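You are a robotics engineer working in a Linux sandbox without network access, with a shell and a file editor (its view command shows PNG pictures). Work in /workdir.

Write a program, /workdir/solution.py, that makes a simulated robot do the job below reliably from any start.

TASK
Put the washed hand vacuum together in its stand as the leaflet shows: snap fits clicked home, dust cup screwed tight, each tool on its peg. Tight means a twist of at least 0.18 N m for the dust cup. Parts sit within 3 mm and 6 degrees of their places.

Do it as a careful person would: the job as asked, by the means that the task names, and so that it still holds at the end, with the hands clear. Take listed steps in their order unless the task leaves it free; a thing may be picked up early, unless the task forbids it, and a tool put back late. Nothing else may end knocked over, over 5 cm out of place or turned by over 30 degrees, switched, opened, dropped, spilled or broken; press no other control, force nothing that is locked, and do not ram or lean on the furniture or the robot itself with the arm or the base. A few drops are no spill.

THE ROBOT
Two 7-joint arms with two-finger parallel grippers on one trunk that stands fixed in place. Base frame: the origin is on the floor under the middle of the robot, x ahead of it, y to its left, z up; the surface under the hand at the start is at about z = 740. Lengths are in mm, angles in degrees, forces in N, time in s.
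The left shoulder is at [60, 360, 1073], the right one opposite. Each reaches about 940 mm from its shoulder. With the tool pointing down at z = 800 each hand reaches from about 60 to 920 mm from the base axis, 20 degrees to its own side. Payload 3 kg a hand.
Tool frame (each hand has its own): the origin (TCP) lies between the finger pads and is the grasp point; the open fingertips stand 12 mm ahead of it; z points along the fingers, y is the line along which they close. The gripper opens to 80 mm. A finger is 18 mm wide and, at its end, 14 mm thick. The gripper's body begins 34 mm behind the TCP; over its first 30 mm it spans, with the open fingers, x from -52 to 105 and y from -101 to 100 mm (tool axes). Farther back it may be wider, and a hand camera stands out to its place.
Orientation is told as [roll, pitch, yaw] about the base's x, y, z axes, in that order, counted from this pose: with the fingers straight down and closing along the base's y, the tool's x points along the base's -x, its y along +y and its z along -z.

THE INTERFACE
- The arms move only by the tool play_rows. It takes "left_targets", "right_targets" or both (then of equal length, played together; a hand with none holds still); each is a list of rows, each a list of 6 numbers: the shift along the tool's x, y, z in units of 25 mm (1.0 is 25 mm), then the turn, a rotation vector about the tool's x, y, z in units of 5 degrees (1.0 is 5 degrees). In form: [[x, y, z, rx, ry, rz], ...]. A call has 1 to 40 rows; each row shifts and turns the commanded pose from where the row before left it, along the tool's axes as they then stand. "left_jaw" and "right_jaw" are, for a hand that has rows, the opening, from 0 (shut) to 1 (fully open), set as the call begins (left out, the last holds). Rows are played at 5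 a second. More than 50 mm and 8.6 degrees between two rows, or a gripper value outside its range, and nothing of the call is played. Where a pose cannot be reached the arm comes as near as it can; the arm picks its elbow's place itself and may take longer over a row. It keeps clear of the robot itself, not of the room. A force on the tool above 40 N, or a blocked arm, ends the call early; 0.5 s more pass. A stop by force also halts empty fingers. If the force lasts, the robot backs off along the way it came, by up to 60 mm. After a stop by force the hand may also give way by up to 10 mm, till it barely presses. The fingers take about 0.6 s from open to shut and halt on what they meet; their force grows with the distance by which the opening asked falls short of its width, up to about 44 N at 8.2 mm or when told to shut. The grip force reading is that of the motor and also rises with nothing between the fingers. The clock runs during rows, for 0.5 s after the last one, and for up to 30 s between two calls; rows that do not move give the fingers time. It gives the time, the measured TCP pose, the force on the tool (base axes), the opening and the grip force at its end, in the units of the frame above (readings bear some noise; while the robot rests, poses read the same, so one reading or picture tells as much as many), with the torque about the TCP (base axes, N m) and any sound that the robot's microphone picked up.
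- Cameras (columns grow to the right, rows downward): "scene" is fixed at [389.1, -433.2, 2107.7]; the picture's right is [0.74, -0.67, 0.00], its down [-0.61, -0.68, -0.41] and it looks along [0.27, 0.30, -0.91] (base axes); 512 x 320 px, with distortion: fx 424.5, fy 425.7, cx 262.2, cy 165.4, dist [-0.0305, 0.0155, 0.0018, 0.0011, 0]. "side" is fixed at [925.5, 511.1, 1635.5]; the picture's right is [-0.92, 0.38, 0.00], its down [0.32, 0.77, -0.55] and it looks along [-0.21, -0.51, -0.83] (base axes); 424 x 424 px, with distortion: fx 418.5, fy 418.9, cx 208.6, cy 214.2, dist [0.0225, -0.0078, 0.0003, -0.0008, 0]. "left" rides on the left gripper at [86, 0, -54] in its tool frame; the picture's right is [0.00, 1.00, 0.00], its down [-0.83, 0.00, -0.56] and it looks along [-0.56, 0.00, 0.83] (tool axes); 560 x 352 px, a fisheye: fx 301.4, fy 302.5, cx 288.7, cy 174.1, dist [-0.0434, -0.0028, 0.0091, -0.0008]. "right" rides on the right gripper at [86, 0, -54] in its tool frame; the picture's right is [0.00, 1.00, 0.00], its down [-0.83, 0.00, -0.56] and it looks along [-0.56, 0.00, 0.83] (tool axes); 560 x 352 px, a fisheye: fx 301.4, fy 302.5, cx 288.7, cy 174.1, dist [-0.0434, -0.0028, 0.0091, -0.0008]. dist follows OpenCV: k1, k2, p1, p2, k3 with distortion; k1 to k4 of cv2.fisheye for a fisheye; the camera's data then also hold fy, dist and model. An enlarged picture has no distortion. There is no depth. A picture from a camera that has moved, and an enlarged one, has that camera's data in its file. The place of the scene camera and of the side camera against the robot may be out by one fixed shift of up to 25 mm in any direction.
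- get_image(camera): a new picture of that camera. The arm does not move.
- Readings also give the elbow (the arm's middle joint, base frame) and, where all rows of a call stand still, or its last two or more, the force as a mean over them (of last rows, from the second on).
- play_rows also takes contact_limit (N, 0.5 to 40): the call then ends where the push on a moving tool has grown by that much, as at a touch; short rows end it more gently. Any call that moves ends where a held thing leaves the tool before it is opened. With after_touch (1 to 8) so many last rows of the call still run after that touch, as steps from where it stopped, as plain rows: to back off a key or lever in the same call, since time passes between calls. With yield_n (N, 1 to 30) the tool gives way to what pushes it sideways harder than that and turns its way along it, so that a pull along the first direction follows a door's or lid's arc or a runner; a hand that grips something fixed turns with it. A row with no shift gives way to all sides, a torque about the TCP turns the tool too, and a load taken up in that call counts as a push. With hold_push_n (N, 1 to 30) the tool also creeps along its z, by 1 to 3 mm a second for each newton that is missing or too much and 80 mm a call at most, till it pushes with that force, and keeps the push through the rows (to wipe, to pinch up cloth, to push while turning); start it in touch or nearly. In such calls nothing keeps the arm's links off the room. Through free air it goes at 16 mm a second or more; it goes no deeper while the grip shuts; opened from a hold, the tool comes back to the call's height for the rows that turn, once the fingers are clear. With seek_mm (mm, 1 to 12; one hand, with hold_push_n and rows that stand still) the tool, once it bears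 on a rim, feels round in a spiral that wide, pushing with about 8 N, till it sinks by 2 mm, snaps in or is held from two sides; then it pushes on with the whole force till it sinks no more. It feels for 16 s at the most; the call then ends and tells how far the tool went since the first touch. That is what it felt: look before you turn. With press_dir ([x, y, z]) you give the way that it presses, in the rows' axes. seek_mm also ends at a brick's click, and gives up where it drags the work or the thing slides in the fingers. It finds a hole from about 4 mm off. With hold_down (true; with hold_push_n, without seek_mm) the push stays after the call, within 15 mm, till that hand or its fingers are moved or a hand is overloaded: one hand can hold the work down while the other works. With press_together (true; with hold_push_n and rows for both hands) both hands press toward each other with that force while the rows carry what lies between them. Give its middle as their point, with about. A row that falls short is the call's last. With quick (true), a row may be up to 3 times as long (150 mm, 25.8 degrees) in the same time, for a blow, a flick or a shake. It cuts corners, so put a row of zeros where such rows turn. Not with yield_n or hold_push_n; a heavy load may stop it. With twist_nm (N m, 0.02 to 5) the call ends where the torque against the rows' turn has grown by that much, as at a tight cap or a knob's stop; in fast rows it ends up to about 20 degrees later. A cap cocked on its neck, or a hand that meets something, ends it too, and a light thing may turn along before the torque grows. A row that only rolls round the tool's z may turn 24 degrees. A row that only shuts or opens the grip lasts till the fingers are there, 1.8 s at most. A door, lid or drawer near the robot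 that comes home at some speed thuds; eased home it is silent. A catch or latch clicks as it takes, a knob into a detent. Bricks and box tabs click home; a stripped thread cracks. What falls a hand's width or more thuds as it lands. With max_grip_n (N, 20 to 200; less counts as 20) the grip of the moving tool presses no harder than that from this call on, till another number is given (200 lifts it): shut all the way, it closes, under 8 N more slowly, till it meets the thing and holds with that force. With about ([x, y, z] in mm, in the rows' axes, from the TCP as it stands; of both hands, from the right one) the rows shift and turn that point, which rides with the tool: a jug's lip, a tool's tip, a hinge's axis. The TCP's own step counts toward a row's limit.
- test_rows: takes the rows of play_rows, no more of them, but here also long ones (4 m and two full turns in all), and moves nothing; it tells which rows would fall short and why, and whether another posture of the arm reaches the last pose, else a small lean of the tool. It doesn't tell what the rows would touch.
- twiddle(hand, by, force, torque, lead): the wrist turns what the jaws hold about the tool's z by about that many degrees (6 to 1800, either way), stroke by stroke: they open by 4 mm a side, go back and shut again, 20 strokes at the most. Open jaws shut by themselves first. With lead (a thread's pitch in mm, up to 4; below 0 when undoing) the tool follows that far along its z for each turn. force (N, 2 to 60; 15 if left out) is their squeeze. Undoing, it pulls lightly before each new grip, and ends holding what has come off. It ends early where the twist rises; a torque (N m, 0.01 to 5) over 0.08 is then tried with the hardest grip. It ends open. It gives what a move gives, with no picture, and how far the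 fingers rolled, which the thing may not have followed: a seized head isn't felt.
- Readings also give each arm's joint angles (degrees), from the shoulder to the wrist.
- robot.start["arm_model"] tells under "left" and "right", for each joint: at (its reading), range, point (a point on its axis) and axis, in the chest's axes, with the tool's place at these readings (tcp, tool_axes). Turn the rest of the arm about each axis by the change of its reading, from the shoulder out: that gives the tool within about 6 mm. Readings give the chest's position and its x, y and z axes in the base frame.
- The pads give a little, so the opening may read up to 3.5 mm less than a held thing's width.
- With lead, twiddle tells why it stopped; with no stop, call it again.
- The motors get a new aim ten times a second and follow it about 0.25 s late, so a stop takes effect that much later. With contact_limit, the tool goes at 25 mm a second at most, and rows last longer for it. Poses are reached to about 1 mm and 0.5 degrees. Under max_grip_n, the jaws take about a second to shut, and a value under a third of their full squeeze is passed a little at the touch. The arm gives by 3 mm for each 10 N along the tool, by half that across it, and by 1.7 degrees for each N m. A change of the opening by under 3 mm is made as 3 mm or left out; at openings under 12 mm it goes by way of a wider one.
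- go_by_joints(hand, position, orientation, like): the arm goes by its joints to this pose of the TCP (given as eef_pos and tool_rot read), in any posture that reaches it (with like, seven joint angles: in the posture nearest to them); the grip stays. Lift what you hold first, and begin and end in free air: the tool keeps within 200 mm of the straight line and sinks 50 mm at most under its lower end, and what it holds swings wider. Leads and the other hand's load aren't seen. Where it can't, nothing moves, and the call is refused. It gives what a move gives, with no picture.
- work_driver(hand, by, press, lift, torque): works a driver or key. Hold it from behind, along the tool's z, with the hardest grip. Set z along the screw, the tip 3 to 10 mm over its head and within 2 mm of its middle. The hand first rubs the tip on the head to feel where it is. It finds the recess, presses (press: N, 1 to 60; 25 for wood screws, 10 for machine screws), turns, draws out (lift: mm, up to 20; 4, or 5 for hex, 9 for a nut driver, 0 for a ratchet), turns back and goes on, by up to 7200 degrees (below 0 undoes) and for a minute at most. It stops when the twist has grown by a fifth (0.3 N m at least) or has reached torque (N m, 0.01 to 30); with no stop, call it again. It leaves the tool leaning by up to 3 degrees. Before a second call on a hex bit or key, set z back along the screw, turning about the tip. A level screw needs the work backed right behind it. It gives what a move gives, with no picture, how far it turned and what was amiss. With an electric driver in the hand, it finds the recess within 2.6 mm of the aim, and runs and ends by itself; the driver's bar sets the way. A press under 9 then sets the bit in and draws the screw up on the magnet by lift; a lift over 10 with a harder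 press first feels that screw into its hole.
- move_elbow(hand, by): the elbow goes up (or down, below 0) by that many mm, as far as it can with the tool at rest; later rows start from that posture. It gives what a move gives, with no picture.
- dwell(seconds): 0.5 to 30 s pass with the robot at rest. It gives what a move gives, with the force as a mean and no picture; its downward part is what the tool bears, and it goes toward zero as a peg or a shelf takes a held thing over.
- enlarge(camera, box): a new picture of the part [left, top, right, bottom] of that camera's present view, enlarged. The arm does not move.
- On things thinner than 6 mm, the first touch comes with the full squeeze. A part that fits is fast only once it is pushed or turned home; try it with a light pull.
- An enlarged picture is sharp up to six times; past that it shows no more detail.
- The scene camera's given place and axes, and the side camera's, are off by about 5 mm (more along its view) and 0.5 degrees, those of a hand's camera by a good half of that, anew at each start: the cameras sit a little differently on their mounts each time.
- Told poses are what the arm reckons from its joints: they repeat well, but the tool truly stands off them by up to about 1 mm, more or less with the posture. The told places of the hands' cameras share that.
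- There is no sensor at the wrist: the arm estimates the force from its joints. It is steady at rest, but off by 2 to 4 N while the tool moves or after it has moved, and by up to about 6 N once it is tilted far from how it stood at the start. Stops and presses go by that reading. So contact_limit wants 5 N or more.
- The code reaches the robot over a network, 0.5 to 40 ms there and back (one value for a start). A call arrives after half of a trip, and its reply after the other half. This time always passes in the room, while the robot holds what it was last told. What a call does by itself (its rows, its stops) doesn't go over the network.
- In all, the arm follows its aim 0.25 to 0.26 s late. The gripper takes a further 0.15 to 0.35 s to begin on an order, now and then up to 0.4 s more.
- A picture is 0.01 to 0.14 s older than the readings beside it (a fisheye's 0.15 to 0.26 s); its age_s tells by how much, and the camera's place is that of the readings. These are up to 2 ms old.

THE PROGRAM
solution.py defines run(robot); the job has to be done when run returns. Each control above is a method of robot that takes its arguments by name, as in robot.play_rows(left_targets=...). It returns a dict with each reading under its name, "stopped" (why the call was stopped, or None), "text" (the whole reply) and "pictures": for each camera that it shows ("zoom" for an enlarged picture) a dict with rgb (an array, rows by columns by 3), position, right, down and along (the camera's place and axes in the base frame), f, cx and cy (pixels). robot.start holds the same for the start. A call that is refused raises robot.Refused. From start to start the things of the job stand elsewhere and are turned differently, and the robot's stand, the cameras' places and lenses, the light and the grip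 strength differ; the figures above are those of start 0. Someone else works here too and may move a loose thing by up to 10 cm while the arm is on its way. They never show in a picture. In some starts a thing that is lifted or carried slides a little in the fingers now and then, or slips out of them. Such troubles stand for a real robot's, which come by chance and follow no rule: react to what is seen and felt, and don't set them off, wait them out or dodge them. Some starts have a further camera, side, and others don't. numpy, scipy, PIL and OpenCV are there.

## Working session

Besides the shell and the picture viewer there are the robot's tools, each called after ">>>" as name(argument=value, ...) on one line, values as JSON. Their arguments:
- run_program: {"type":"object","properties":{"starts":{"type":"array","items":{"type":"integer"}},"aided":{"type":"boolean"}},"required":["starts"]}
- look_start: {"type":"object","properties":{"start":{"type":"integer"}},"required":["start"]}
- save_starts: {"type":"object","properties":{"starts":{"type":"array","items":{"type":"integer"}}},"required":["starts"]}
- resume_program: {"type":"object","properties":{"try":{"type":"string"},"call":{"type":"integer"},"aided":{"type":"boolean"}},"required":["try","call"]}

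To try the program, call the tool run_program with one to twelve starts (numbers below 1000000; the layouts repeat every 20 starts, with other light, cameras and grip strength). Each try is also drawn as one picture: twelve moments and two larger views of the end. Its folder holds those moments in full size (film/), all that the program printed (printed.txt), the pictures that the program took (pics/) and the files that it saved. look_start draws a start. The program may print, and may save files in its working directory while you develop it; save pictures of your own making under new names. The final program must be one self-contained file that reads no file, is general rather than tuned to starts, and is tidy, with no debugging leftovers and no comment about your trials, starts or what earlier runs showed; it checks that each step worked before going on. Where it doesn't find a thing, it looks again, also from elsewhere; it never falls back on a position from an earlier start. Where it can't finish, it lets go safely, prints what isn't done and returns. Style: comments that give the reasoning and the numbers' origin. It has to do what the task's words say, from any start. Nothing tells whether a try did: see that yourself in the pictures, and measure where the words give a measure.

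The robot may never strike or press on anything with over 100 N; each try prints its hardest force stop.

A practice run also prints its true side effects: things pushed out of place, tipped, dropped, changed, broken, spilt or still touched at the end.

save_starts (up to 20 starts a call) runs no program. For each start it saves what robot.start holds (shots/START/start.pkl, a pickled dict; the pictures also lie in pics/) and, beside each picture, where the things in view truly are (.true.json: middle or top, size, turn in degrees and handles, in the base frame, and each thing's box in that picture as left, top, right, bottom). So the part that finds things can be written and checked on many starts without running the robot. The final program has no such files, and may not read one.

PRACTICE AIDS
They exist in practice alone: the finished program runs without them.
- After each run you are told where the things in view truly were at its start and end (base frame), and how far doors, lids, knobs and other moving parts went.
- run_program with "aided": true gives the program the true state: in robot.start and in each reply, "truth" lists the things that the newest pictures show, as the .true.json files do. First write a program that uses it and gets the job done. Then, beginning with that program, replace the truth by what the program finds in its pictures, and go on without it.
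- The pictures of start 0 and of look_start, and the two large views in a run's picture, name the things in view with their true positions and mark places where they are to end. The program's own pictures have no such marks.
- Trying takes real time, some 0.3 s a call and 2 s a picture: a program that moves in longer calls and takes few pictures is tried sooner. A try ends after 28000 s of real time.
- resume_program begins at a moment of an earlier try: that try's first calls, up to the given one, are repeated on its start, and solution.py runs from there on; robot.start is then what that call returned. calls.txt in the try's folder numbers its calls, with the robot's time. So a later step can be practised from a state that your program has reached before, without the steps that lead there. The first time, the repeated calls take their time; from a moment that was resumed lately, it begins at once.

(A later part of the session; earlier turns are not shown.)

```bash
cd /workdir; grep -n "screw_cup\|TROUBLE\|recover" runs/068_start3018/log.txt | head -12; n=$(grep -n ">> screw_cup" runs/068_start3018/log.txt | head -1 | cut -d: -f1); sed -n "$((n-25)),$((n+140))p" runs/068_start3018/log.txt | cut -c1-190
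```

```text
154:!! TROUBLE in check_ends the motor isn't where it was
155:!! TROUBLE in install the motor isn't where it was
156:>> recover cpu 64
530:>> screw_cup cpu 122
623:!! TROUBLE in screw_cup the cup's thread doesn't take
624:>> recover cpu 126
694:>> screw_cup cpu 135
702:!! TROUBLE in screw_cup the motor isn't where it was
703:>> recover cpu 136
827:!! TROUBLE in install the motor isn't to be seen
828:>> recover cpu 173
956:!! TROUBLE in install the motor isn't to be seen
414 go_b r n0 [769.3, -56.1, 976.3] [50.7, -21.5, 25.9] F [-3.7, -0.5, -1.2] Tz 0.01 w 47.1 30.0 
415 go_b r n0 [762.9, -35.3, 986.7] [57.7, -9.1, 14.1] F [-3.7, -1.3, -1.3] Tz -0.07 w 47.1 30.2 
416 go_b r n0 [757.4, -16.6, 995.8] [62.4, 4.6, 4.5] F [-2.8, 0.0, -1.5] Tz 0.09 w 47.1 29.7 
417 go_b r n0 [752.3, 0.8, 1005.6] [65.0, 19.8, -2.9] F [-2.9, -1.1, -1.0] Tz -0.01 w 47.1 30.0 
418 go_b r n0 [746.6, 17.3, 1013.6] [65.4, 35.6, -10.1] F [-2.5, -0.6, -0.7] Tz 0.06 w 47.1 30.1 
419 go_b r n0 [741.5, 32.3, 1021.0] [62.9, 51.9, -18.8] F [-1.4, 0.5, -2.8] Tz 0.15 w 47.1 29.7 
420 go_b r n0 [734.7, 46.5, 1027.8] [52.4, 68.1, -34.0] F [-1.4, -0.6, -1.2] Tz 0.26 w 47.1 30.0 
421 go_b r n0 [729.4, 58.6, 1033.3] [4.3, 79.7, -85.7] F [-2.7, 0.6, -0.4] Tz -0.01 w 47.1 30.5 
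422 play r n3 [728.9, 59.8, 1033.6] [1.9, 79.6, -88.6] F [-1.2, -0.2, -0.6] Tz 0.2 w 47.1 30.3 
423 play r n6 [729.1, 9.9, 1034.0] [2.5, 79.6, -87.8] F [-2.4, 0.3, -1.9] Tz 0.07 w 47.1 30.2 
   fit 98 cup share 0.78 at [729.5, 15.8, 1018.2] tilt 0.2 moved [0.0, 0.2, 0.1] 0.4 deg | truth [729.0, 16.0, 1018.0] 0 err [0.5, -0.2, 0.2]
425 play r n6 [729.1, 58.9, 1033.9] [2.6, 79.6, -87.8] F [-3.1, 1.2, -2.2] Tz 0.09 w 47.1 30.1 
426 play r n6 [728.9, 59.4, 990.4] [2.5, 79.6, -87.8] F [-1.7, -0.7, -2.4] Tz 0.18 w 47.1 29.5 
   fit 99 cup share 0.79 at [729.4, 65.1, 974.7] tilt 1.8 moved [0.1, -0.2, 0.1] 1.8 deg | truth [729.0, 65.0, 975.0] 2 err [0.4, 0.1, -0.3]
428 play r n4 [729.1, 58.5, 987.5] [0.3, 81.4, -90.0] F [-1.0, 1.4, -2.1] Tz 0.19 w 47.1 29.5 
429 play r n13 [729.1, 58.4, 972.2] [0.3, 81.4, -90.0] F [-2.1, 0.2, -1.4] Tz 0.17 w 47.1 29.7 
430 play r n30 [729.0, 58.7, 933.9] [-0.6, 81.5, -90.8] F [-3.5, 0.3, -4.6] Tz 0.06 w 47.1 29.9 
431 play r n4 [729.3, 57.9, 933.8] [2.8, 81.6, -87.6] F [-2.9, -1.6, -2.3] Tz 0.05 w 56.2 0.1 
432 play r n8 [729.2, 57.9, 1034.1] [2.7, 81.6, -87.6] F [-3.2, -1.5, -1.7] Tz 0.06 w 56.2 0.0 
>> secure cup right cpu 120
   fit 100 cup share 0.74 at [728.8, 64.8, 918.0] tilt 1.0 moved [-0.9, -0.1, -0.0] 1.0 deg | truth [728.0, 65.0, 918.0] 0 err [0.8, -0.2, -0.0]
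   fit 101 cup share 0.76 at [728.3, 64.6, 918.2] tilt 0.3 moved [-1.3, -0.2, -11.0] 0.3 deg | truth [728.0, 65.0, 918.0] 0 err [0.3, -0.4, 0.2]
   fit 102 cup share 0.20 at [729.6, 64.7, 938.5] tilt 0.6 moved [0.0, -0.1, -2.0] 0.6 deg | truth [728.0, 65.0, 918.0] 0 err [1.6, -0.3, 20.5]
   fit 103 cup share 0.15 at [729.6, 64.8, 947.7] tilt 2.0 moved [0.0, -0.0, -4.0] 2.0 deg | truth [728.0, 65.0, 918.0] 0 err [1.6, -0.2, 29.7]
   fit 104 cup share 0.14 at [729.6, 65.0, 962.9] tilt 2.1 moved [-0.1, 0.1, -0.1] 2.1 deg | truth [728.0, 65.0, 918.0] 0 err [1.6, -0.0, 44.9]
>> screw_cup cpu 122
434 play r n4 [729.2, 57.9, 1034.1] [2.7, 81.6, -87.6] F [-3.3, -1.3, -1.6] Tz 0.05 w 61.2 0.0 
435 go_b r n0 [558.6, 174.4, 975.5] [39.6, 29.2, -3.9] F [-3.2, -0.1, -1.6] Tz 0.06 w 61.2 0.0 
436 go_b r n0 [431.5, 215.4, 963.6] [14.1, -3.2, 51.7] F [-2.1, -0.8, -0.7] Tz 0.29 w 61.2 0.1 
437 go_b r n0 [542.5, 138.0, 921.6] [-17.8, 8.5, 82.3] F [-1.0, -0.5, -0.5] Tz 0.26 w 61.2 0.1 
438 go_b r n0 [647.9, 78.9, 938.6] [-36.7, 42.6, 104.0] F [-0.8, 0.3, 0.0] Tz 0.41 w 61.2 0.0 
439 go_b r n0 [723.6, 67.2, 997.4] [0.9, 85.8, 165.7] F [-0.9, -1.2, 1.6] Tz 0.32 w 61.2 0.1 
440 play r n3 [723.5, 67.1, 997.1] [-0.6, 85.8, 164.1] F [-0.8, -1.3, 1.6] Tz 0.32 w 61.2 0.1 
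441 play r n11 [723.6, 67.1, 856.5] [-0.6, 85.8, 164.1] F [-0.1, -1.2, 1.7] Tz 0.44 w 61.2 0.1 
   fit 105 motor share 0.81 at [727.0, 65.2, 859.1] tilt 0.2 moved [-2.6, -0.3, 0.1] 0.2 deg | truth [728.0, 65.0, 859.0] 0 err [-1.0, 0.2, 0.1]
443 play r n5 [721.4, 66.7, 832.7] [-0.6, 85.8, 164.1] F [0.1, -1.3, 2.7] Tz 0.33 w 61.2 0.2 
   fit 106 motor share 0.88 at [727.1, 65.1, 859.1] tilt 0.2 moved [0.1, -0.2, 0.0] 0.0 deg | truth [728.0, 65.0, 859.0] 0 err [-0.9, 0.1, 0.1]
   fit 107 motor share 0.84 at [727.0, 65.1, 859.2] tilt 0.2 moved [-0.0, 0.1, 0.0] 0.0 deg | truth [728.0, 65.0, 859.0] 0 err [-1.0, 0.1, 0.2]
445 play r n4 [721.4, 66.7, 832.7] [-0.6, 85.8, 164.1] F [0.3, -1.3, 3.0] Tz 0.34 w 61.2 0.1 
446 play r n4 [721.4, 66.9, 832.8] [-0.2, 85.8, 164.6] F [0.3, -1.2, 3.1] Tz 0.31 w 48.3 19.4 
447 play l n4 [420.2, 419.9, 1060.5] [0.0, -0.1, -0.1] F [-1.7, -1.9, -2.7] Tz 0.21 w 57.4 0.0 
448 go_b l n0 [559.7, 349.2, 1086.5] [1.0, -0.3, 5.7] F [-2.0, -2.0, -2.1] Tz 0.07 w 57.4 0.2 
449 go_b l n0 [673.3, 223.1, 1059.1] [1.1, -0.4, 9.9] F [-0.7, -4.2, -1.2] Tz 0.24 w 57.4 0.0 
450 go_b l n0 [728.8, 64.6, 985.8] [-0.1, 0.2, 14.9] F [-1.4, -1.7, -0.1] Tz 0.17 w 57.4 0.0 
451 play l n3 [728.8, 64.6, 985.8] [-0.1, 0.1, 15.0] F [-1.4, -1.9, -0.2] Tz 0.17 w 57.4 0.1 
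   fit 108 cup share 0.62 at [728.0, 64.9, 918.1] tilt 0.1 moved [-0.7, 0.1, 0.1] 0.1 deg | truth [728.0, 65.0, 918.0] 0 err [0.0, -0.1, 0.1]
453 play l n4 [728.6, 65.0, 970.4] [-0.1, 0.1, 14.9] F [-1.3, -3.4, -0.2] Tz 0.28 w 57.4 0.0 
   fit 109 cup share 0.68 at [728.0, 65.1, 918.1] tilt 0.1 moved [0.0, 0.2, 0.0] 0.1 deg | truth [728.0, 65.0, 918.0] 0 err [0.0, 0.1, 0.1]
   fit 110 cup share 0.65 at [728.0, 65.0, 918.1] tilt 0.2 moved [-0.0, -0.1, 0.0] 0.0 deg | truth [728.0, 65.0, 918.0] 0 err [0.0, 0.0, 0.1]
455 play l n10 [728.2, 64.9, 937.7] [-0.1, 0.1, 14.9] F [-0.6, -1.5, -1.4] Tz 0.34 w 57.4 0.1 
456 play l n4 [728.4, 65.3, 937.7] [0.2, -0.2, 15.0] F [-2.9, -3.5, -1.3] Tz 0.29 w 48.6 30.8 
457 play l n4 [728.2, 65.0, 937.7] [0.2, -0.3, 15.0] F [-1.2, -1.9, -1.2] Tz 0.28 w 48.6 29.9 
458 play l n4 [728.3, 65.0, 937.7] [0.2, -0.2, 15.0] F [-2.0, -1.3, 3.9] Tz 0.27 w 48.6 29.6 
459 play l n18 [728.6, 64.8, 937.2] [0.2, -0.1, -30.1] F [-1.6, 0.5, 2.5] Tz 0.18 w 48.6 29.9 
460 play l n18 [728.3, 64.6, 936.7] [0.3, -0.1, -74.9] F [-0.4, -0.8, 3.2] Tz 0.33 w 48.6 30.7 
461 play l n4 [728.8, 65.3, 936.5] [0.3, -0.1, -74.9] F [0.0, 0.3, -0.6] Tz 0.3 w 57.4 0.0 
462 play l n15 [727.6, 65.6, 937.8] [0.0, -0.1, 14.3] F [0.7, 1.6, 0.0] Tz 0.22 w 57.4 0.1 
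463 play l n4 [727.2, 63.9, 938.1] [0.2, -0.1, 14.3] F [1.3, -0.3, 1.4] Tz 0.17 w 48.6 30.5 
464 play l n4 [727.2, 63.9, 938.0] [0.2, -0.1, 14.3] F [1.0, 0.6, 6.1] Tz 0.19 w 48.6 30.7 
465 play l n18 [727.6, 63.8, 937.4] [0.4, 0.3, -30.4] F [-0.6, -1.4, 3.3] Tz 0.22 w 48.6 30.7 
466 play l n4 [727.7, 63.8, 937.3] [0.4, 0.3, -30.4] F [-0.6, -1.3, 3.3] Tz 0.22 w 48.6 29.8 
467 play l n18 [727.6, 63.9, 936.9] [0.2, 0.6, -75.6] F [-0.7, -1.6, 4.0] Tz 0.23 w 48.6 30.8 
468 play l n4 [727.7, 63.9, 936.9] [0.2, 0.6, -75.6] F [-0.5, -1.6, 4.0] Tz 0.22 w 48.6 29.8 
469 play l n4 [727.9, 64.8, 936.7] [0.2, 0.5, -75.6] F [-0.1, -2.8, -3.0] Tz 0.2 w 57.4 0.1 
470 play l n15 [727.5, 64.6, 937.7] [-0.3, -0.1, 14.6] F [-1.1, 1.4, 4.3] Tz 0.13 w 57.0 0.0 
471 play l n4 [727.3, 63.4, 937.8] [-0.3, -0.1, 14.8] F [0.1, -1.0, 2.8] Tz 0.12 w 48.6 30.2 
472 play l n4 [727.3, 63.4, 937.8] [-0.3, -0.1, 14.8] F [0.3, -1.0, 2.5] Tz 0.11 w 48.6 30.2 
473 play l n4 [727.5, 63.4, 937.8] [-0.3, -0.1, 14.8] F [-0.8, -0.2, 7.2] Tz 0.12 w 48.6 29.6 
474 play l n18 [727.6, 63.6, 937.1] [-0.2, -0.3, -29.8] F [-3.2, -0.5, 6.9] Tz 0.23 w 48.6 29.8 
475 play l n4 [727.8, 63.5, 937.1] [-0.2, -0.2, -30.1] F [-3.1, -0.6, 7.0] Tz 0.21 w 48.6 29.8 
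476 play l n18 [726.9, 63.5, 936.6] [0.0, 0.0, -75.0] F [1.0, -0.5, 5.5] Tz 0.15 w 48.6 29.6 
477 play l n4 [727.0, 63.1, 936.6] [0.0, 0.0, -75.0] F [0.0, 0.8, 6.5] Tz 0.11 w 48.6 29.4 
478 play l n4 [727.7, 64.3, 936.5] [0.0, 0.0, -75.0] F [0.6, -1.2, -2.5] Tz 0.14 w 57.4 0.1 
479 play l n15 [728.3, 63.7, 937.3] [-0.5, -0.3, 14.6] F [-2.5, 1.8, 6.7] Tz 0.1 w 57.0 0.0 
480 play l n4 [727.2, 65.0, 937.8] [0.0, -0.1, 14.7] F [-2.3, -0.6, 5.8] Tz 0.05 w 57.4 0.0 
481 play l n4 [727.1, 63.5, 937.8] [0.0, -0.1, 14.7] F [-1.2, -1.4, 6.5] Tz 0.13 w 48.6 30.3 
482 play l n4 [727.9, 63.5, 937.9] [0.1, 0.1, 14.7] F [-2.9, -0.7, 10.2] Tz 0.1 w 48.6 30.1 
483 play l n18 [727.7, 63.9, 937.4] [0.2, 0.3, -30.1] F [-1.4, -0.7, 9.6] Tz 0.22 w 48.6 30.7 
484 play l n18 [727.8, 64.2, 936.6] [0.1, 0.5, -75.1] F [0.0, -0.3, 6.3] Tz 0.29 w 48.6 30.5 
485 play l n4 [728.0, 64.4, 936.5] [0.2, 0.6, -75.0] F [0.9, 0.1, -2.8] Tz 0.32 w 57.4 0.0 
486 play l n15 [727.7, 64.7, 937.3] [-0.7, 0.0, 14.4] F [-1.2, 1.1, 7.3] Tz 0.13 w 57.4 0.1 
487 play l n4 [728.0, 63.3, 937.7] [-0.3, 0.0, 14.4] F [-2.3, 0.8, 7.2] Tz 0.19 w 48.6 30.6 
488 play l n4 [728.3, 63.3, 937.6] [-0.3, 0.1, 14.4] F [-3.2, 1.3, 11.8] Tz 0.21 w 48.6 30.2 
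489 play l n18 [728.2, 63.4, 937.0] [-0.2, -0.1, -30.4] F [-1.4, -0.1, 11.8] Tz 0.11 w 48.6 29.8 
490 play l n18 [727.5, 63.8, 936.6] [-0.2, -0.1, -75.6] F [-1.0, 0.3, 9.9] Tz 0.08 w 48.6 29.9 
491 play l n4 [727.7, 64.2, 936.1] [-0.1, 0.0, -75.5] F [-0.5, 0.1, -2.4] Tz 0.07 w 57.4 0.0 
492 play l n15 [728.0, 65.6, 937.4] [-0.4, -0.3, 14.6] F [-3.3, -1.6, 7.4] Tz 0.27 w 57.4 0.0 
493 play l n4 [728.5, 64.0, 937.5] [-0.6, -0.1, 14.6] F [-1.2, -2.8, 6.9] Tz 0.2 w 48.6 30.7 
494 play l n4 [728.6, 64.1, 937.5] [-0.6, -0.1, 14.6] F [-2.4, -2.4, 10.6] Tz 0.17 w 48.6 30.7 
495 play l n18 [728.0, 64.0, 937.0] [-0.3, -0.3, -30.4] F [-2.3, -1.4, 12.3] Tz 0.11 w 48.6 30.5 
496 play l n18 [727.6, 64.1, 936.6] [-0.2, -0.1, -75.2] F [-2.7, -2.1, 12.6] Tz 0.15 w 48.6 29.8 
497 play l n4 [728.2, 64.5, 936.5] [-0.2, 0.1, -75.2] F [-1.4, -0.4, -3.2] Tz 0.15 w 57.4 0.1 
498 play l n15 [727.8, 65.1, 937.3] [-0.5, -0.8, 14.7] F [-2.7, 1.3, 7.7] Tz 0.13 w 57.4 0.0 
499 play l n4 [728.3, 63.9, 937.5] [-0.8, -0.6, 14.7] F [-2.1, -2.1, 7.2] Tz 0.19 w 48.6 29.5 
500 play l n4 [728.4, 63.9, 937.5] [-0.8, -0.6, 14.7] F [-1.9, -2.2, 7.1] Tz 0.21 w 48.6 29.9 
501 play l n4 [728.7, 63.8, 937.4] [-0.7, -0.5, 14.7] F [-3.6, -1.2, 11.7] Tz 0.18 w 48.6 30.0 
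502 play l n18 [728.1, 63.3, 937.0] [-0.3, -0.6, -30.1] F [-1.4, -1.5, 15.5] Tz 0.14 w 48.6 30.1 
503 play l n4 [728.1, 63.3, 937.0] [-0.3, -0.7, -30.1] F [-1.3, -1.5, 15.4] Tz 0.14 w 48.6 29.9 
504 play l n18 [727.4, 63.2, 936.6] [-0.2, -0.1, -75.3] F [-3.4, -1.8, 16.0] Tz 0.27 w 48.6 30.0 
505 play l n4 [727.4, 63.0, 936.6] [-0.1, 0.0, -75.4] F [-4.0, -0.9, 17.1] Tz 0.21 w 48.6 29.8 
506 play l n4 [727.6, 64.3, 936.4] [-0.1, 0.0, -75.3] F [0.0, -0.6, -0.9] Tz 0.23 w 57.4 0.1 
507 play l n15 [729.4, 64.5, 937.1] [-1.0, -0.7, 14.6] F [-2.2, 1.2, 13.7] Tz 0.15 w 57.4 0.0 
508 play l n4 [728.1, 64.9, 937.7] [0.3, -0.3, 14.6] F [-0.7, 1.5, 11.7] Tz 0.13 w 57.4 0.1 
509 play l n4 [728.0, 63.7, 937.7] [0.1, -0.4, 14.9] F [-0.3, -1.9, 11.1] Tz 0.11 w 48.6 30.8 
510 play l n4 [728.2, 63.4, 937.7] [0.2, -0.4, 14.9] F [-0.6, -1.1, 11.1] Tz 0.11 w 48.6 30.4 
511 play l n4 [728.3, 63.2, 937.7] [0.2, -0.4, 14.9] F [0.1, -0.3, 15.3] Tz 0.13 w 48.6 30.9 
512 play l n18 [728.5, 63.0, 937.4] [0.5, 0.4, -30.2] F [0.2, -1.8, 15.3] Tz 0.27 w 48.6 30.7 
513 play l n4 [728.2, 62.9, 937.4] [0.5, 0.3, -30.2] F [1.6, -1.7, 15.2] Tz 0.3 w 48.6 30.4 
514 play l n4 [728.2, 62.9, 937.4] [0.5, 0.4, -31.7] F [0.1, -2.4, 16.4] Tz 0.29 w 48.6 30.3 
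515 play l n4 [728.1, 63.4, 937.3] [0.4, 0.3, -33.2] F [0.0, -3.1, 16.1] Tz 0.25 w 48.6 30.3 
516 play l n4 [728.3, 63.1, 937.3] [0.4, 0.4, -34.6] F [-0.9, -3.5, 16.8] Tz 0.25 w 48.6 30.0 
517 play l n4 [728.2, 63.1, 937.3] [0.4, 0.5, -35.9] F [-0.6, -3.0, 17.6] Tz 0.24 w 48.6 30.6 
518 play l n4 [728.1, 63.5, 937.2] [0.3, 0.4, -37.4] F [-0.1, -2.7, 16.5] Tz 0.26 w 48.6 30.4 
519 play l n4 [728.1, 63.5, 937.0] [0.3, 0.4, -39.1] F [0.0, -3.8, 16.7] Tz 0.23 w 48.6 30.8 
520 play l n4 [728.2, 62.9, 937.1] [0.4, 0.6, -40.5] F [-2.4, -3.3, 16.4] Tz 0.18 w 48.6 30.5 
521 play l n4 [728.2, 62.7, 937.1] [0.5, 0.6, -42.1] F [-1.2, -2.0, 16.7] Tz 0.19 w 48.6 30.5 
522 play l n18 [728.0, 63.0, 936.6] [0.0, 1.1, -87.2] F [-2.4, 0.0, 15.2] Tz 0.19 w 48.6 31.0 
523 play l n4 [728.2, 63.5, 936.3] [0.1, 1.1, -87.1] F [-0.5, 0.3, -2.3] Tz 0.24 w 57.4 0.1 
!! TROUBLE in screw_cup the cup's thread doesn't take
>> recover cpu 126
524 play l n4 [729.0, 64.4, 936.2] [0.2, 0.9, -87.1] F [1.1, -0.5, -2.2] Tz 0.28 w 66.9 0.0 
525 play l n6 [727.6, 65.2, 936.2] [0.2, 1.1, -87.1] F [1.7, 0.3, -4.8] Tz 0.15 w 66.9 0.1 stopped in row 2 (left hand): the force on the tool changed by as much as was asked; the commanded 
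526 go_by_joints REFUSED go_by_joints was refused: it found no way there; nothing moved {'hand': 'left', 'position': [672.3636625493325, 213.10650651766525, 1023.7475935725762], 'orientation
527 play l n13 [722.0, 73.9, 938.7] [0.5, 0.6, -84.9] F [0.5, -2.2, -3.3] Tz 0.17 w 67.3 0.1 stopped in row 2 (left hand): the force on the tool changed by as much as was asked (hand on the 
528 play r n4 [715.1, 72.1, 835.4] [6.9, 86.1, 172.2] F [1.2, -2.2, 2.4] Tz 0.46 w 58.1 0.0 
529 play r n12 [711.6, 73.2, 866.3] [13.0, 88.1, 178.4] F [-1.6, -2.0, -1.2] Tz 0.47 w 58.1 0.0 stopped in row 3 (right hand): the force on the tool changed by as much as was asked (hand on 
530 go_by_joints REFUSED go_by_joints was refused: it found no way there; nothing moved {'hand': 'right', 'position': [708.538918519167, -211.0319739189947, 971.1729247398051], 'orientation'
531 play r n18 [707.8, 66.7, 869.4] [-21.5, 87.6, 141.7] F [-0.8, 0.8, -1.6] Tz 0.29 w 58.1 0.1 stopped in row 2 (right hand): the force on the tool changed by as much as was asked (hand on 
>> survey cpu 126
532 go_b r n0 [702.4, -211.8, 971.2] [-41.2, 49.6, 74.3] F [-0.1, -0.2, 0.5] Tz 0.06 w 58.1 0.3  heard: pop
533 go_b r n0 [566.7, -374.5, 1032.5] [-23.9, 18.4, 39.2] F [-0.9, -1.4, -0.2] Tz 0.17 w 58.1 0.1  [8.0, -0.0, -8.0, 0.0, -1.0, -0.0, 0.0]
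534 go_b r n0 [420.3, -419.0, 1060.2] [0.1, 0.2, -0.1] F [-0.6, -0.6, -1.9] Tz 0.17 w 58.1 0.0 
535 play r n3 [419.9, -420.2, 1060.2] [0.0, 0.2, 0.0] F [-0.7, -2.3, -1.5] Tz 0.21 w 58.1 0.1 
536 play l n4 [722.6, 69.2, 945.9] [-0.4, 0.7, -84.6] F [-1.5, -0.4, -3.4] Tz 0.14 w 80.2 0.0 
537 go_b l n0 [700.0, 451.2, 1019.2] [0.2, -0.1, -89.9] F [-1.8, -3.0, -3.7] Tz 0.2 w 80.2 0.1 
538 play l n3 [700.3, 450.1, 1019.4] [0.1, 0.0, -89.9] F [-1.8, -3.1, -3.2] Tz 0.17 w 80.2 0.1 
540 go_b l n0 [720.1, 179.2, 1018.6] [0.0, 0.1, -90.0] F [-1.4, -2.6, -4.3] Tz 0.25 w 80.2 0.2 
541 play l n3 [720.0, 180.5, 1019.9] [0.1, -0.1, -90.0] F [-0.3, -3.2, -4.3] Tz 0.29 w 80.2 0.0 
543 go_b l n0 [681.0, 136.6, 1019.0] [0.4, -0.1, -45.1] F [-3.4, -1.4, -3.4] Tz 0.15 w 80.2 0.1 
544 go_b l n0 [640.2, 100.2, 1019.7] [0.3, -0.1, 0.1] F [-0.8, -2.4, -3.4] Tz 0.11 w 80.2 0.0 
545 play l n3 [640.2, 100.2, 1019.6] [0.3, 0.0, -0.1] F [-0.8, -2.5, -3.3] Tz 0.12 w 80.2 0.1 
547 go_b l n0 [693.3, 92.9, 997.8] [2.1, 3.7, 49.2] F [-3.5, -2.5, -4.1] Tz 0.26 w 80.2 0.0 
548 go_b l n0 [720.3, 30.1, 1018.7] [0.1, -0.1, 90.0] F [-3.3, -2.2, -5.4] Tz 0.21 w 80.2 0.1 
549 play l n3 [720.4, 29.8, 1019.5] [0.0, -0.1, 90.0] F [-3.8, -3.9, -4.0] Tz 0.23 w 80.2 0.0 
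551 go_b l n0 [700.1, 250.2, 1019.5] [0.0, 0.0, 90.0] F [-1.0, -4.6, -4.0] Tz 0.24 w 80.2 0.1 
552 play l n3 [700.2, 249.9, 1019.0] [0.2, 0.0, 90.0] F [-0.8, -4.5, -3.6] Tz 0.23 w 80.2 0.1 
554 go_b l n0 [645.2, 307.4, 1022.5] [-0.5, 0.8, 45.4] F [-2.0, -4.5, -4.3] Tz 0.24 w 80.2 0.2 
555 go_b l n0 [579.7, 350.3, 1019.3] [0.0, 0.2, -0.3] F [-3.3, -5.4, -4.4] Tz 0.28 w 80.2 0.2  [9.0, 0.0, -9.0, -0.0, -0.0, 0.0, -0.0]
556 play l n3 [579.9, 350.2, 1019.3] [0.0, 0.2, -0.2] F [-3.2, -5.4, -4.5] Tz 0.28 w 80.2 0.1 
558 go_b l n0 [501.5, 391.0, 1050.0] [-1.1, 0.1, -0.2] F [-1.0, -2.6, -3.4] Tz 0.1 w 80.2 0.1 
559 go_b l n0 [420.2, 420.0, 1059.2] [-0.1, -0.1, 0.3] F [-1.1, -2.7, -2.8] Tz 0.2 w 80.2 0.0 
560 play l n3 [420.1, 419.8, 1059.6] [-0.1, 0.0, 0.2] F [-1.1, -2.8, -2.6] Tz 0.17 w 80.2 0.1 
561 play r n4 [420.2, -419.7, 1060.2] [0.0, 0.2, 0.0] F [-1.5, -0.4, -0.1] Tz 0.09 w 80.2 0.0 
562 go_b r n0 [565.1, -438.7, 1071.6] [-1.0, 2.0, 44.7] F [-0.2, 0.6, -1.9] Tz 0.21 w 80.2 0.1 
563 go_b r n0 [700.1, -449.4, 1019.5] [0.1, 0.0, 90.2] F [-2.8, -2.4, -1.2] Tz 0.18 w 80.2 0.1 
564 play r n3 [699.8, -449.7, 1019.9] [0.0, 0.0, 90.0] F [-2.9, -0.5, -1.7] Tz 0.24 w 80.2 0.1 
566 go_b r n0 [720.2, -180.5, 1020.1] [0.0, 0.0, 90.0] F [-0.9, -1.9, 0.4] Tz 0.17 w 80.2 0.0 
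567 play r n3 [720.2, -179.6, 1020.2] [0.0, 0.0, 90.0] F [-0.7, -2.3, 0.9] Tz 0.13 w 80.2 0.1 
569 go_b r n0 [682.1, -136.4, 1019.2] [-0.4, 0.2, 45.0] F [-1.0, -0.7, -1.0] Tz 0.34 w 80.2 0.1 
570 go_b r n0 [640.2, -99.9, 1020.6] [-0.1, 0.1, 0.0] F [-1.9, -2.0, -0.7] Tz 0.04 w 80.2 0.0 
571 play r n3 [640.3, -99.9, 1020.4] [0.0, 0.1, 0.1] F [-1.9, -2.1, -0.8] Tz 0.05 w 80.2 0.0 
573 go_b r n0 [693.3, -91.4, 999.9] [-1.7, 4.0, -49.1] F [-2.1, -1.8, -0.5] Tz 0.14 w 80.2 0.0 
574 go_b r n0 [720.3, -29.8, 1019.6] [0.2, -0.1, -90.2] F [-1.9, -1.1, -1.5] Tz 0.23 w 80.2 0.1 
575 play r n3 [720.3, -30.0, 1020.5] [0.2, 0.0, -90.0] F [-1.6, -1.7, -1.1] Tz 0.2 w 80.2 0.0 
577 go_b r n0 [700.0, -250.3, 1019.9] [0.0, 0.0, -90.1] F [-0.7, -2.6, -1.4] Tz 0.16 w 80.2 0.0 
578 play r n3 [700.2, -250.2, 1020.1] [0.0, 0.0, -90.1] F [-0.6, -2.7, -1.2] Tz 0.16 w 80.2 0.1 
```

```bash
cd /workdir; ls runs/068_start3018/film runs/068_start3018/*.pkl | grep -v fit; ls runs/068_start3018/pics | sed -n '100,150p' | tr '\n' ' '; sed -n '445,475p' runs/068_start3018/calls.txt | cut -c1-220; sed -n '523,533p' runs/068_start3018/calls.txt | cut -c1-400
```

```text
runs/068_start3018/state0095.pkl
runs/068_start3018/state0128.pkl
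runs/068_start3018/state0200.pkl
runs/068_start3018/state0244.pkl
runs/068_start3018/state0276.pkl
runs/068_start3018/state0319.pkl
runs/068_start3018/state0353.pkl
runs/068_start3018/state0385.pkl
runs/068_start3018/state0433.pkl
runs/068_start3018/state0583.pkl
runs/068_start3018/state0714.pkl
runs/068_start3018/state0842.pkl
runs/068_start3018/state0962.pkl
runs/068_start3018/state1096.pkl
runs/068_start3018/state1225.pkl
runs/068_start3018/state1363.pkl

runs/068_start3018/film:
00_0s.png
01_46s.png
02_129s.png
03_209s.png
04_326s.png
05_502s.png
06_768s.png
07_949s.png
08_1186s.png
09_1461s.png
10_1800s.png
11_2200s.png
1101_zoom.png 1106_zoom.json 1106_zoom.png 1110_left.json 1110_left.png 1114_left.json 1114_left.png 1117_left.json 1117_left.png 1121_left.json 1121_left.png 1125_left.json 1125_left.png 1128_left.json 1128_left.png 112_zoom.json 112_zoom.png 1131_left.json 1131_left.png 1139_right.json 1139_right.png 1143_right.json 1143_right.png 1146_right.json 1146_right.png 1149_right.json 1149_right.png 1153_right.json 1153_right.png 1156_right.json 1156_right.png 1159_right.json 1159_right.png 1169_left.json 1169_left.png 1172_left.json 1172_left.png 1176_left.json 1176_left.png 1181_left.json 1181_left.png 1184_left.json 1184_left.png 1188_left.json 1188_left.png 118_zoom.json 118_zoom.png 1196_right.json 1196_right.png 1199_right.json 1199_right.png 445 715.1 s play_rows
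446 717.1 s play_rows
447 718.8 s play_rows
448 720.4 s go_by_joints
449 721.9 s go_by_joints
450 723.4 s go_by_joints
451 724.6 s play_rows
452 724.6 s enlarge
453 726.5 s play_rows
454 726.5 s enlarge
455 729.5 s play_rows
456 731.4 s play_rows
457 732.8 s play_rows
458 734.1 s play_rows
459 738.2 s play_rows
460 742.8 s play_rows
461 744.7 s play_rows
462 748.2 s play_rows
463 750.4 s play_rows
464 751.7 s play_rows
465 755.8 s play_rows
466 757.1 s play_rows
467 761.3 s play_rows
468 762.6 s play_rows
469 764.8 s play_rows
470 768.3 s play_rows
471 770.0 s play_rows
472 771.3 s play_rows
473 772.6 s play_rows
474 778.0 s play_rows
475 779.3 s play_rows
523 897.8 s play_rows
524 899.5 s play_rows
525 901.3 s play_rows
526 902.8 s play_rows
527 904.6 s play_rows
528 906.9 s play_rows
529 908.4 s play_rows
530 910.9 s go_by_joints
531 912.5 s go_by_joints
532 914.2 s go_by_joints
533 916.0 s play_rows
```

```bash
cd /workdir; cat src/70_planner.py
```

```text
# ======================================================================================
# Planning grasps and paths
# ======================================================================================

# T: the tool in the part's frame. width: of the part between the pads.
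Grasp = namedtuple("Grasp", "cost T width")
# Where a hand takes or leaves a part: the part's pose, how far above it the hand arrives, and in what posture.
Station = namedtuple("Station", "cost part rise posture")
Move = namedtuple("Move", "cost name to_seat arm grasp source target")

EASY_POSTURE = np.array([0, 25, 0, 100, 0, 55, 0.0])        # elbow up, hand down over the table
# Starts for the search of postures: the forearm rolled either way, the hand rolled either way.
SEEDS = np.array([EASY_POSTURE + (0, 0, 0, 0, forearm, 0, hand) for forearm in (0, -115, 115) for hand in (-135, -30, 70)])
SECOND_GRIP = 2.0       # what it costs to set a part down and take it anew; an easy move costs under 1, an awkward one 4
STROKE = 90             # degrees that the cup is turned with one grip; a longer stroke would magnify a miss of its axis
RING_WALL = 3.6         # mm, as the jaws read it
RING_DROP = 10.0        # the ring is let go this far up the neck, where the fingertips are still above the motor's body


def grasp_at(name, lean, height, closing=0, shallow=0):
    """Pinches the part at that height, the hand leaning from its axis; above zero, the camera is on the side of its top."""
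    T = shift(0, 0, height) @ turn(Z, closing) @ shift(shallow * np.sign(lean), 0, 0) @ turn(Y, lean) @ DOWN @ shift(0, 0, -PAD)
    x, y, z = apply(inverse(T), SHAPES[name].edge_at).T
    width = 2 * np.abs(y[(np.abs(x) < 9) & (z > -6.5) & (z < 12)]).max(initial=0)
    return Grasp(0.5 * (min(abs(lean), 180 - abs(lean)) / 45) ** 1.5 + shallow / 5, T, width)


@functools.lru_cache(maxsize=None)
def grasps_for(name):
    """The grasps that suit a part, cheapest first: straight along its axis is best."""
    shape, grasps = SHAPES[name], []
    for rank, pinch in enumerate(PARTS[name].pinches):
        height, *more = np.atleast_1d(pinch)
        width = min(grasp_at(name, lean, height, *more).width for lean in (0, 180))
        for lean in (0, -10, 10) if name == "ring" else range(-90, 91, 10) if name == "foam" else range(-170, 181, 10):
            # A leaning pad reaches lower with its corner, so it is lifted till it is off any shoulder there.
            lifted = (grasp_at(name, lean, height + lift, *more) for lift in range(7))
            grasp = next((g for g in lifted if g.width < width + 1.5), grasp_at(name, lean, height, *more))
            behind_pads = box_balls([BODY_BOXES[0], *finger_boxes(grasp.width - 4)[[1, 2, 4, 5]]], 4, 0)
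            if shape.distance(apply(grasp.T, behind_pads[:, :3] + 3 * Z)).min() > 0:
                grasps.append(grasp._replace(cost=grasp.cost + 0.2 * rank))
    if name == "ring":      # lying flat, it slips from a light pinch; the pads' lowest corners take it by its wall
        for lean, side in itertools.product((0, -25, 25, -45, 45), (-1, 1)):
            corner = shift(3 * np.sign(lean), side * (shape.radius - RING_WALL / 2), 3)
            grasps.append(Grasp(1 + abs(lean) / 20, corner @ turn(Y, lean) @ DOWN @ shift(9 * np.sign(lean), 0, -12), RING_WALL))
    if 30 < shape.height < 70:      # by its two ends, for when it has rolled up against something
        grasps.append(Grasp(3, shift(shape.middle) @ turn(Y, -90) @ turn(Z, 90) @ shift(0, 0, -PAD), shape.height))
        grasps.append(grasps[-1]._replace(T=grasps[-1].T @ turn(Z, 180)))
    return sorted(grasps, key=lambda grasp: grasp.cost)


def posture_cost(chain, joints):
    """Postures near a joint's limit, or with the arm stretched, leave no room for corrections."""
    spare = np.minimum(joints - chain.low, chain.high - joints)
    return (np.sum(np.maximum(1 - spare / 25, 0) ** 2, 1) + np.maximum((60 - joints[:, 3]) / 22, 0) ** 2
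            + 0.1 * np.sum(((joints - EASY_POSTURE) / 90) ** 2, 1))


def postures_for(chain, goals, seeds=SEEDS):
    """The best posture for each goal, and its cost (infinite if out of reach)."""
    joints, reached = chain.solve(np.repeat(goals, len(seeds), 0), np.tile(seeds, (len(goals), 1)), 25, margin=8)
    cost = np.where(reached & (joints[:, 3] > 35), posture_cost(chain, joints), np.inf).reshape(len(goals), -1)
    return joints.reshape(len(goals), -1, 7)[np.arange(len(goals)), cost.argmin(1)], cost.min(1)


class Planner:
    RISES = np.array([0, 12, 28, 48, 72, 100, 130, 165, 200])       # heights at which the way down is checked

    def __init__(self, bench, arms):
        self.bench, self.arms = bench, arms
        self.failed = []        # grasps that have led to trouble: others are tried before them

    def stations(self, name, parts, grasp, opening, least_rise=0, arms=None, steepest=95, skip=None):
        """Of these poses of a part, the best for each arm to come straight down on with this grasp.

        Gives a dict from arm to Station, without the arms that can't do it.
        """
        tools = parts @ grasp.T
        tilt = np.degrees(np.arccos(np.clip(-tools[:, 2, 2], -1, 1)))
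        hand, skip, fits = hand_balls(round(opening)), (name,) if skip is None else skip, tilt <= steepest
        if fits.any():
            fits[fits] = self.bench.clearance(placed(hand, tools[fits]), skip) > 0
        if not fits.any():
            return {}
        parts, tools, tilt, balls = parts[fits], tools[fits], tilt[fits], placed(hand, tools[fits])
        room = np.array([self.bench.clearance(balls + (0, 0, rise, 0), skip) for rise in self.RISES])
        lowest = np.minimum((balls[..., 2] - balls[..., 3]).min(1), Thing(name, parts[0]).foot)
        # The hand arrives above all loose parts, and with room to spare for the swing of a move by the joints.
        free = (lowest + self.RISES[:, None] > OVERHEAD) & (self.RISES[:, None] >= least_rise) & (room > 12)
        level = free.argmax(0)
        room = np.where(free.any(0), np.minimum.accumulate(room)[level, np.arange(len(level))], -1)
        cost = 2 * np.maximum(1 - room / 8, 0) ** 2 + 0.3 * (tilt / 45) ** 2 + np.where(room > 0, 0, np.inf)
        hovers = tools.copy()
        hovers[:, 2, 3] += self.RISES[level]
        best = {}
        for arm in arms or self.arms:
            low, strain = postures_for(arm.chain, tools)
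            high, reached = arm.chain.solve(hovers, low, margin=8)
            links = np.concatenate([arm.chain.link_balls(low), arm.chain.link_balls(high)], 1)
            good = reached & (np.abs(high - low).max(1) < 45) & (high[:, 3] > 35) & (self.bench.clearance(links) > 0)
            total = np.where(good, cost + (strain + posture_cost(arm.chain, high)) / 2, np.inf)
            k = total.argmin()
            if total[k] < np.inf:
                best[arm] = Station(total[k], parts[k], self.RISES[level[k]], high[k])
        return best

    @staticmethod
    def alike(name, T, any_heading=False):
        """The poses of a part that can't be told from T (or, where it is to stand free, any heading)."""
        degrees = np.arange(0, 360, 15 if SHAPES[name].round or any_heading and T[2, 2] > 0.99 else 180)
        if SHAPES[name].round and abs(T[2, 2]) < 0.85:       # a lying part can be taken from above only
            degrees = heading(T[2]) + np.add.outer((0, 180), (0, -4, 4, -8, 8, -14, 14, -22, 22)).ravel()
        poses = np.array([T @ turn(Z, d) for d in degrees])
        if name in SOFT and T[2, 2] < 0.5:
            poses = np.concatenate([poses, poses @ about(turn(X, 180), SHAPES[name].middle)])
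        return poses

    def move(self, name, source, target, to_seat, worst=np.inf):
        """The cheapest way for one hand to take the part at `source` and leave it at `target`, or None."""
        best = None
        sources, targets = self.alike(name, source), self.alike(name, target, not to_seat)
        for grasp in grasps_for(name):
            if grasp.cost + 0.5 > min(worst, best.cost if best else np.inf):
                break
            if (targets @ grasp.T)[:, 2, 2].min() > 0.1:      # the hand would end up pointing upward
                continue
            # Fingers that close on the ring's wall must not have a tray's rim between them.
            grounds = [surface_under((sources @ grasp.T @ shift(0, y, 12))[:, :3, 3], self.bench.supports()) for y in (-16, 16)]
            usable = (grounds[0] == grounds[1]) | (grasp.width != RING_WALL)
            takes = self.stations(name, sources[usable], grasp, grasp.width + 10, 48, steepest=72)
            leaves = takes and self.stations(name, targets, grasp, grasp.width + 7,
                                             PARTS[name].travel + 22 if to_seat else 28, list(takes))
            for arm, leave in leaves.items():
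                cost = grasp.cost + takes[arm].cost + leave.cost + 0.7 * sum(grasp is g for g in self.failed)
                if cost < min(worst, best.cost if best else np.inf):
                    best = Move(cost, name, to_seat, arm, grasp, takes[arm], leave)
        return best

    def stand_up(self, name, T, spots, worst=np.inf):
        """The move that stands a part on the first of the spots that can be got at, or None."""
        return next(filter(None, (self.move(name, T, shift(spot), False, worst) for spot in spots)), None)

    def onward(self, name, T, worst=np.inf):
        """The move from T to the seat, or else to a free place where the part stands and can be taken anew; or None."""
        bench = self.bench
        seat = raised(bench.seat(name), RING_DROP if name == "ring" else 0)
        direct = self.move(name, T, seat, True, worst)
        # A second grip is worth it only if the direct move is a poor one.
        limit = (direct.cost if direct else worst) - SECOND_GRIP
        spots = (spot for spot in bench.free_spots(name, SHAPES[name].radius)[:4]
                 if self.move(name, shift(spot), seat, True, limit))
        halt = self.stand_up(name, T, spots, limit) if limit > 2.5 else None
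        return halt._replace(cost=halt.cost + SECOND_GRIP) if halt else direct

    def lay_down(self, name):
        """The move that lays a part on a free place, pointing so that it can be taken on from there; or None.

        That is for parts that lie where no leaning hand gets at them, or that stand on their heads:
        no hand can turn those over in one go.
        """
        shape, best = SHAPES[name], None
        sides = sorted((rest for rest in shape.rests() if abs(rest[2, 2]) < 0.7), key=lambda rest: apply(rest, shape.middle)[2])
        for side, spot in itertools.product(sides, self.bench.free_spots(name, shape.bound)[:6]):
            for degrees in range(0, 360, 45):
                halt, worst = shift(spot) @ turn(Z, degrees) @ side, best.cost if best else np.inf
                there = self.move(name, self.bench.things[name].T, halt, False, worst - 1)
                onward = there and self.onward(name, halt, worst - there.cost)
                if onward:
                    best = there._replace(cost=there.cost + onward.cost)
            if best:
                break
        return best

    def first_move(self, name):
        """The next move on a part's way to its seat, or None."""
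        bench, part = self.bench, self.bench.things[name]
        if name == "ring" and abs(part.axis[2]) < 0.5:      # on its edge, it is to be pushed over
            return None
        move = self.onward(name, part.T) or name != "ring" and self.lay_down(name)
        # Perhaps a neighbour is in the way: the nearest that can be moved is set aside, well clear of the vacuum.
        for other in sorted((bench.things[n] for n in bench.loose()), key=lambda other: other.distance(part.skin).min()):
            if not move and other.name not in (name, "ring") and other.distance(part.skin).min() < 70:
                spots = [spot for spot in bench.free_spots(other.name, other.shape.radius)
                         if np.linalg.norm(spot - part.centre) > 130]
                spots.sort(key=lambda spot: np.linalg.norm(spot - bench.seat("battery")[:3, 3]) < 200)
                move = self.stand_up(other.name, other.T, spots[:8]) or self.lay_down(other.name)
        return move

    def pushes(self, part, degrees):
        """Yields the ways that a part can be pushed at that heading, each with the tool poses from which that can start."""
        bench, ahead, fingers = self.bench, turn(Z, degrees), box_balls(finger_boxes(0), 6, 0)
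        leans = [np.eye(4), *(turn(Z, toward) @ turn(Y, lean) for lean in (15, 30, 45) for toward in range(0, 360, 45))]
        tools = np.array([shift(part.centre) @ ahead @ lean @ turn(Z, roll) @ DOWN @ shift(0, 0, -12)
                          for lean in leans for roll in range(0, 360, 30)])
        # The shut fingers reach just below the part's middle, and begin a few mm behind it (or inside the ring).
        tools[:, 2, 3] += max(part.centre[2] - 3, part.foot + 1.8) - placed(fingers, tools)[..., 2].min(1)
        tools = np.concatenate([some[np.abs(part.distance(placed(fingers, some)[..., :3]).min(1) - 7) < 3]
                                for some in (shift(-back * ahead[:3, 0]) @ tools for back in range(0, 90, 5))])
        # The part's core and the strip under it must pass freely; what the rest grazes only guides it.
        core = apply(part.T, part.shape.skin * (0.4, 0.4, 1))
        core[::2, 2] = np.maximum(core[::2, 2] - part.shape.radius, part.foot) + 3
        others = [thing for thing in bench.things.values() if thing is not part and thing.distance(core).min() > 0]
        for way in np.outer(range(0, 220, 15), ahead[:3, 0]):
            if len(tools):
                tools = tools[bench.clearance(placed(hand_balls(0), shift(way) @ tools), (part.name,)) > 0]
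            if (not len(tools) or any(thing.distance(core + way).min() < 0 for thing in others)
                    or part.centre[0] + way[0] < bench.things["stand"].centre[0] - APRON):
                return
            if way.any():
                yield way, tools

    def shove(self, name):
        """How to push a part into the open: the arm, its station (the tool points down from that), and the way."""
        part, fingertips = self.bench.things[name], Grasp(0, DOWN, 0)
        rolls = part.shape.round and abs(part.axis[2]) < 0.3

        def cost(way):
            """The taller a neighbour, the farther it keeps the hand off. And a part that is set rolling may not stop."""
            crowding = sum(max(1 - t.distance(part.skin + way).min() / (30 + t.skin[:, 2].max() - TABLE_Z), 0) ** 2
                           for t in self.bench.things.values() if t is not part)
            stretch = max(np.linalg.norm((part.centre + way)[:2]) - 850, 0) / 50        # the hands reach to 920 mm
            return crowding + stretch + np.linalg.norm(way) / 600 + 10 * rolls * np.linalg.norm(np.cross(unit(way), part.axis))

        pushes = [push for more in range(0, 360, 30) for push in self.pushes(part, heading(part.axis) + more)]
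        for way, tools in sorted(pushes, key=lambda push: cost(push[0])):
            starts = self.stations(name, tools @ DOWN, fingertips, 0, skip=())
            for arm, start in sorted(starts.items(), key=lambda item: item[1].cost):
                if self.stations(name, (shift(way) @ start.part)[None], fingertips, 0, arms=[arm]):
                    return arm, start, way
        raise Trouble(f"no hand can get at the {name}")

    def viewpoint(self, thing, end_on=False):
        """From where a hand's camera has a near, free, new view of a thing, or of one of its ends: (arm, pose, posture)."""
        others, back = self.bench.others(thing), inverse(thing.T)
        # The hand points down and stands back, so that the thing is seen 35 degrees from the vertical, past the fingers.
        tools = np.array([shift(*thing.centre[:2], z) @ turn(Z, yaw) @ DOWN
                          @ shift(0.7 * (z - CAMERA[2] - thing.centre[2]) - CAMERA[0], 0, 0)
                          for z in max(thing.skin[:, 2].max() + 50, 920) + np.array([0, 55, 110]) for yaw in range(0, 360, 20)])
        tools = tools[self.bench.clearance(placed(hand_balls(80), tools)) > 15]
        cost = []
        for eye in tools[:, :3, :3] @ CAMERA + tools[:, :3, 3]:
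            points = apply(thing.T, thing.shape.skin[thing.shape.skin_seen_from(apply(back, eye))[:60]])
            hidden = np.any([np.zeros(len(points)), *(o.shape.blocks(*(apply(inverse(o.T), p) for p in (points, eye)))
                                                      for o in others)], 0).mean()
            stale = sum(max(1 - np.linalg.norm(eye - used) / 120, 0) for name, used in self.bench.used_eyes if name == thing.name)
            cost.append(8 * hidden + 2 * stale + np.linalg.norm(eye - thing.centre) / 100
                        - 8 * end_on * abs(unit(eye - thing.centre) @ thing.axis))
        choices = []
        for arm in self.arms if len(tools) else ():
            postures, strain = postures_for(arm.chain, tools, SEEDS[:3])
            total = np.where(self.bench.clearance(arm.chain.link_balls(postures)) > 0, strain + cost, np.inf) \
                + np.linalg.norm(arm.T[:3, 3] - thing.centre) / 300
            choices.append((total.min(), arm, tools[total.argmin()], postures[total.argmin()]))
        if not any(choice[0] < np.inf for choice in choices):
            raise Trouble(f"no camera can get near the {thing.name}")
        return min(choices, key=lambda choice: choice[0])[1:]

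    def screwing(self):
        """Who holds the motor from the side and who turns the cup from above: (arm, grasp, station) for each."""
        hold, twist = grasp_at("motor", 86, 14), grasp_at("cup", 0, 50)
        motors, cups = (self.alike(name, self.bench.things[name].T) for name in ("motor", "cup"))
        plans = []
        for holder, turner in itertools.permutations(self.arms):
            # The turner's stroke begins at one heading of the cup and ends some headings before it.
            tools = cups @ twist.T
            first, first_cost = postures_for(turner.chain, tools, SEEDS[:3])
            ends = np.roll(tools, STROKE // 15, 0)
            wrist_roll = np.eye(7)[6] * (turner.chain.axis[6] @ turner.chain.tool[:3, 2])
            last, reached = turner.chain.solve(ends, first + STROKE * wrist_roll)
            strain = np.where(reached, first_cost + posture_cost(turner.chain, last), np.inf)
            k = strain.argmin()
            turning = strain[k] < np.inf and self.stations("cup", cups[k:k + 1], twist, twist.width + 8, 48, [turner]).get(turner)
            if not turning:
                continue
            swept = np.concatenate([*turner.chain.link_balls(np.array([first[k], last[k], turning.posture])),
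                                    *placed(WRIST_BALLS, tools[k:k + 1])])
            for motor in motors:
                holding = self.stations("motor", motor[None], hold, hold.width + 12, 48, [holder],
                                        skip=("motor", "ring")).get(holder)
                if holding:
                    low, _ = holder.chain.solve((motor @ hold.T)[None], holding.posture)
                    room = gaps(holder.chain.link_balls(low)[0], swept).min()
                    if room > 0:
                        plans.append((holding.cost + strain[k] / 2 + max(1 - room / 60, 0),
                                      (holder, hold, holding), (turner, twist, turning)))
        if not plans:
            raise Trouble("the two hands can't both get at the vacuum")
        return min(plans, key=lambda plan: plan[0])[1:]

    def path(self, arm, goal, posture):
        """Postures to pass on a free way to the goal: straight in the joints if that will do, else round about."""
        start, balls = arm.joints, arm.balls()
        other = next(a for a in self.arms if a is not arm)
        beside = np.concatenate([other.chain.link_balls(other.joints[None])[0], placed(other.balls()[::12], other.T[None])[0]])

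        def places(joints):
            return arm.chain.forward(joints)[0][:, :3, 3]

        def room(joints):
            hand, links = placed(balls, arm.chain.forward(joints)[0]), arm.chain.link_balls(joints)
            both = np.concatenate([hand[:, ::12], links], 1)
            return np.min([self.bench.clearance(np.concatenate([hand, links], 1)), gaps(both, beside).min((1, 2)) - 10,
                           (hand[..., 2] - hand[..., 3]).min(1) - OVERHEAD + 15,
                           (hand[..., 0] - hand[..., 3]).min(1) - 230], 0)       # the trunk is behind that

        ends = list(zip(room(np.array([start, posture])), (arm.T[:3, 3], goal[:3, 3])))

        @functools.lru_cache(maxsize=None)
        def clear(a, b):
            """The way may be no tighter than its two ends, and keeps 25 mm of room where it is far from both."""
            joints = np.linspace(a, b, math.ceil(np.abs(np.subtract(b, a)).max() / 2.5) + 2)
            wanted = [min(there, 10) - 5 + np.linalg.norm(places(joints) - end, axis=1) / 8 for there, end in ends]
            return np.all(room(joints) > np.minimum(25, np.minimum(*wanted)))

        def hoist(way):
            """How far the way lifts a held part above its two ends. From high up, one that slips would bounce off the table."""
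            heights = places(np.linspace(way[:-1], way[1:], 7).reshape(-1, 7))[:, 2]
            return heights.max() - heights[[0, -1]].max() if arm.held else 0

        def effort(way):
            return np.linalg.norm(np.diff(way, axis=0) * (2, 2, 2, 2, 1, 1, 0.5), axis=1).sum() + 10 * len(way) + 4 * hoist(way)

        def via(gone, turned, height):
            """The posture, if any, with those shares of the straight line and of the turn done, and at least that high."""
            seed = start + turned * (posture - start)
            T = pose(arm.chain.forward(seed[None])[0][0, :3, :3], between(arm.T, goal, gone)[:3, 3])
            joints, reached = arm.chain.solve(raised(T, max(height - T[2, 3], 0))[None], seed)
            return list(joints[reached])

        if hoist([start, posture]) < 15 and clear(tuple(start), tuple(posture)):
            return [start, posture]
        drawn_in = EASY_POSTURE + (0, -25, 0, 15, 0, 10, (start[6] + posture[6]) / 2)
        ways, random = [], np.random.default_rng(0)
        for height in range(930, 1131, 25):
            middles = [[], [drawn_in], *(via(0.5, turned, height) for turned in (0.15, 0.5, 0.85))]
            ways += [[start, *up, *middle, *down, posture]
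                     for up, middle, down in itertools.product(([], via(0, 0, height)), middles, ([], via(1, 1, height)))]
        ways += [[start, np.clip((start + posture) / 2 + random.normal((0, -15, 0, 0, 0, 0, 0), 25),
                                 arm.chain.low + 10, arm.chain.high - 10), posture] for _ in range(80)]
        for way in sorted(ways, key=effort):
            if all(clear(tuple(a), tuple(b)) for a, b in zip(way, way[1:])):
                return way
        raise Trouble(f"no free way for the {arm.side} arm")
```

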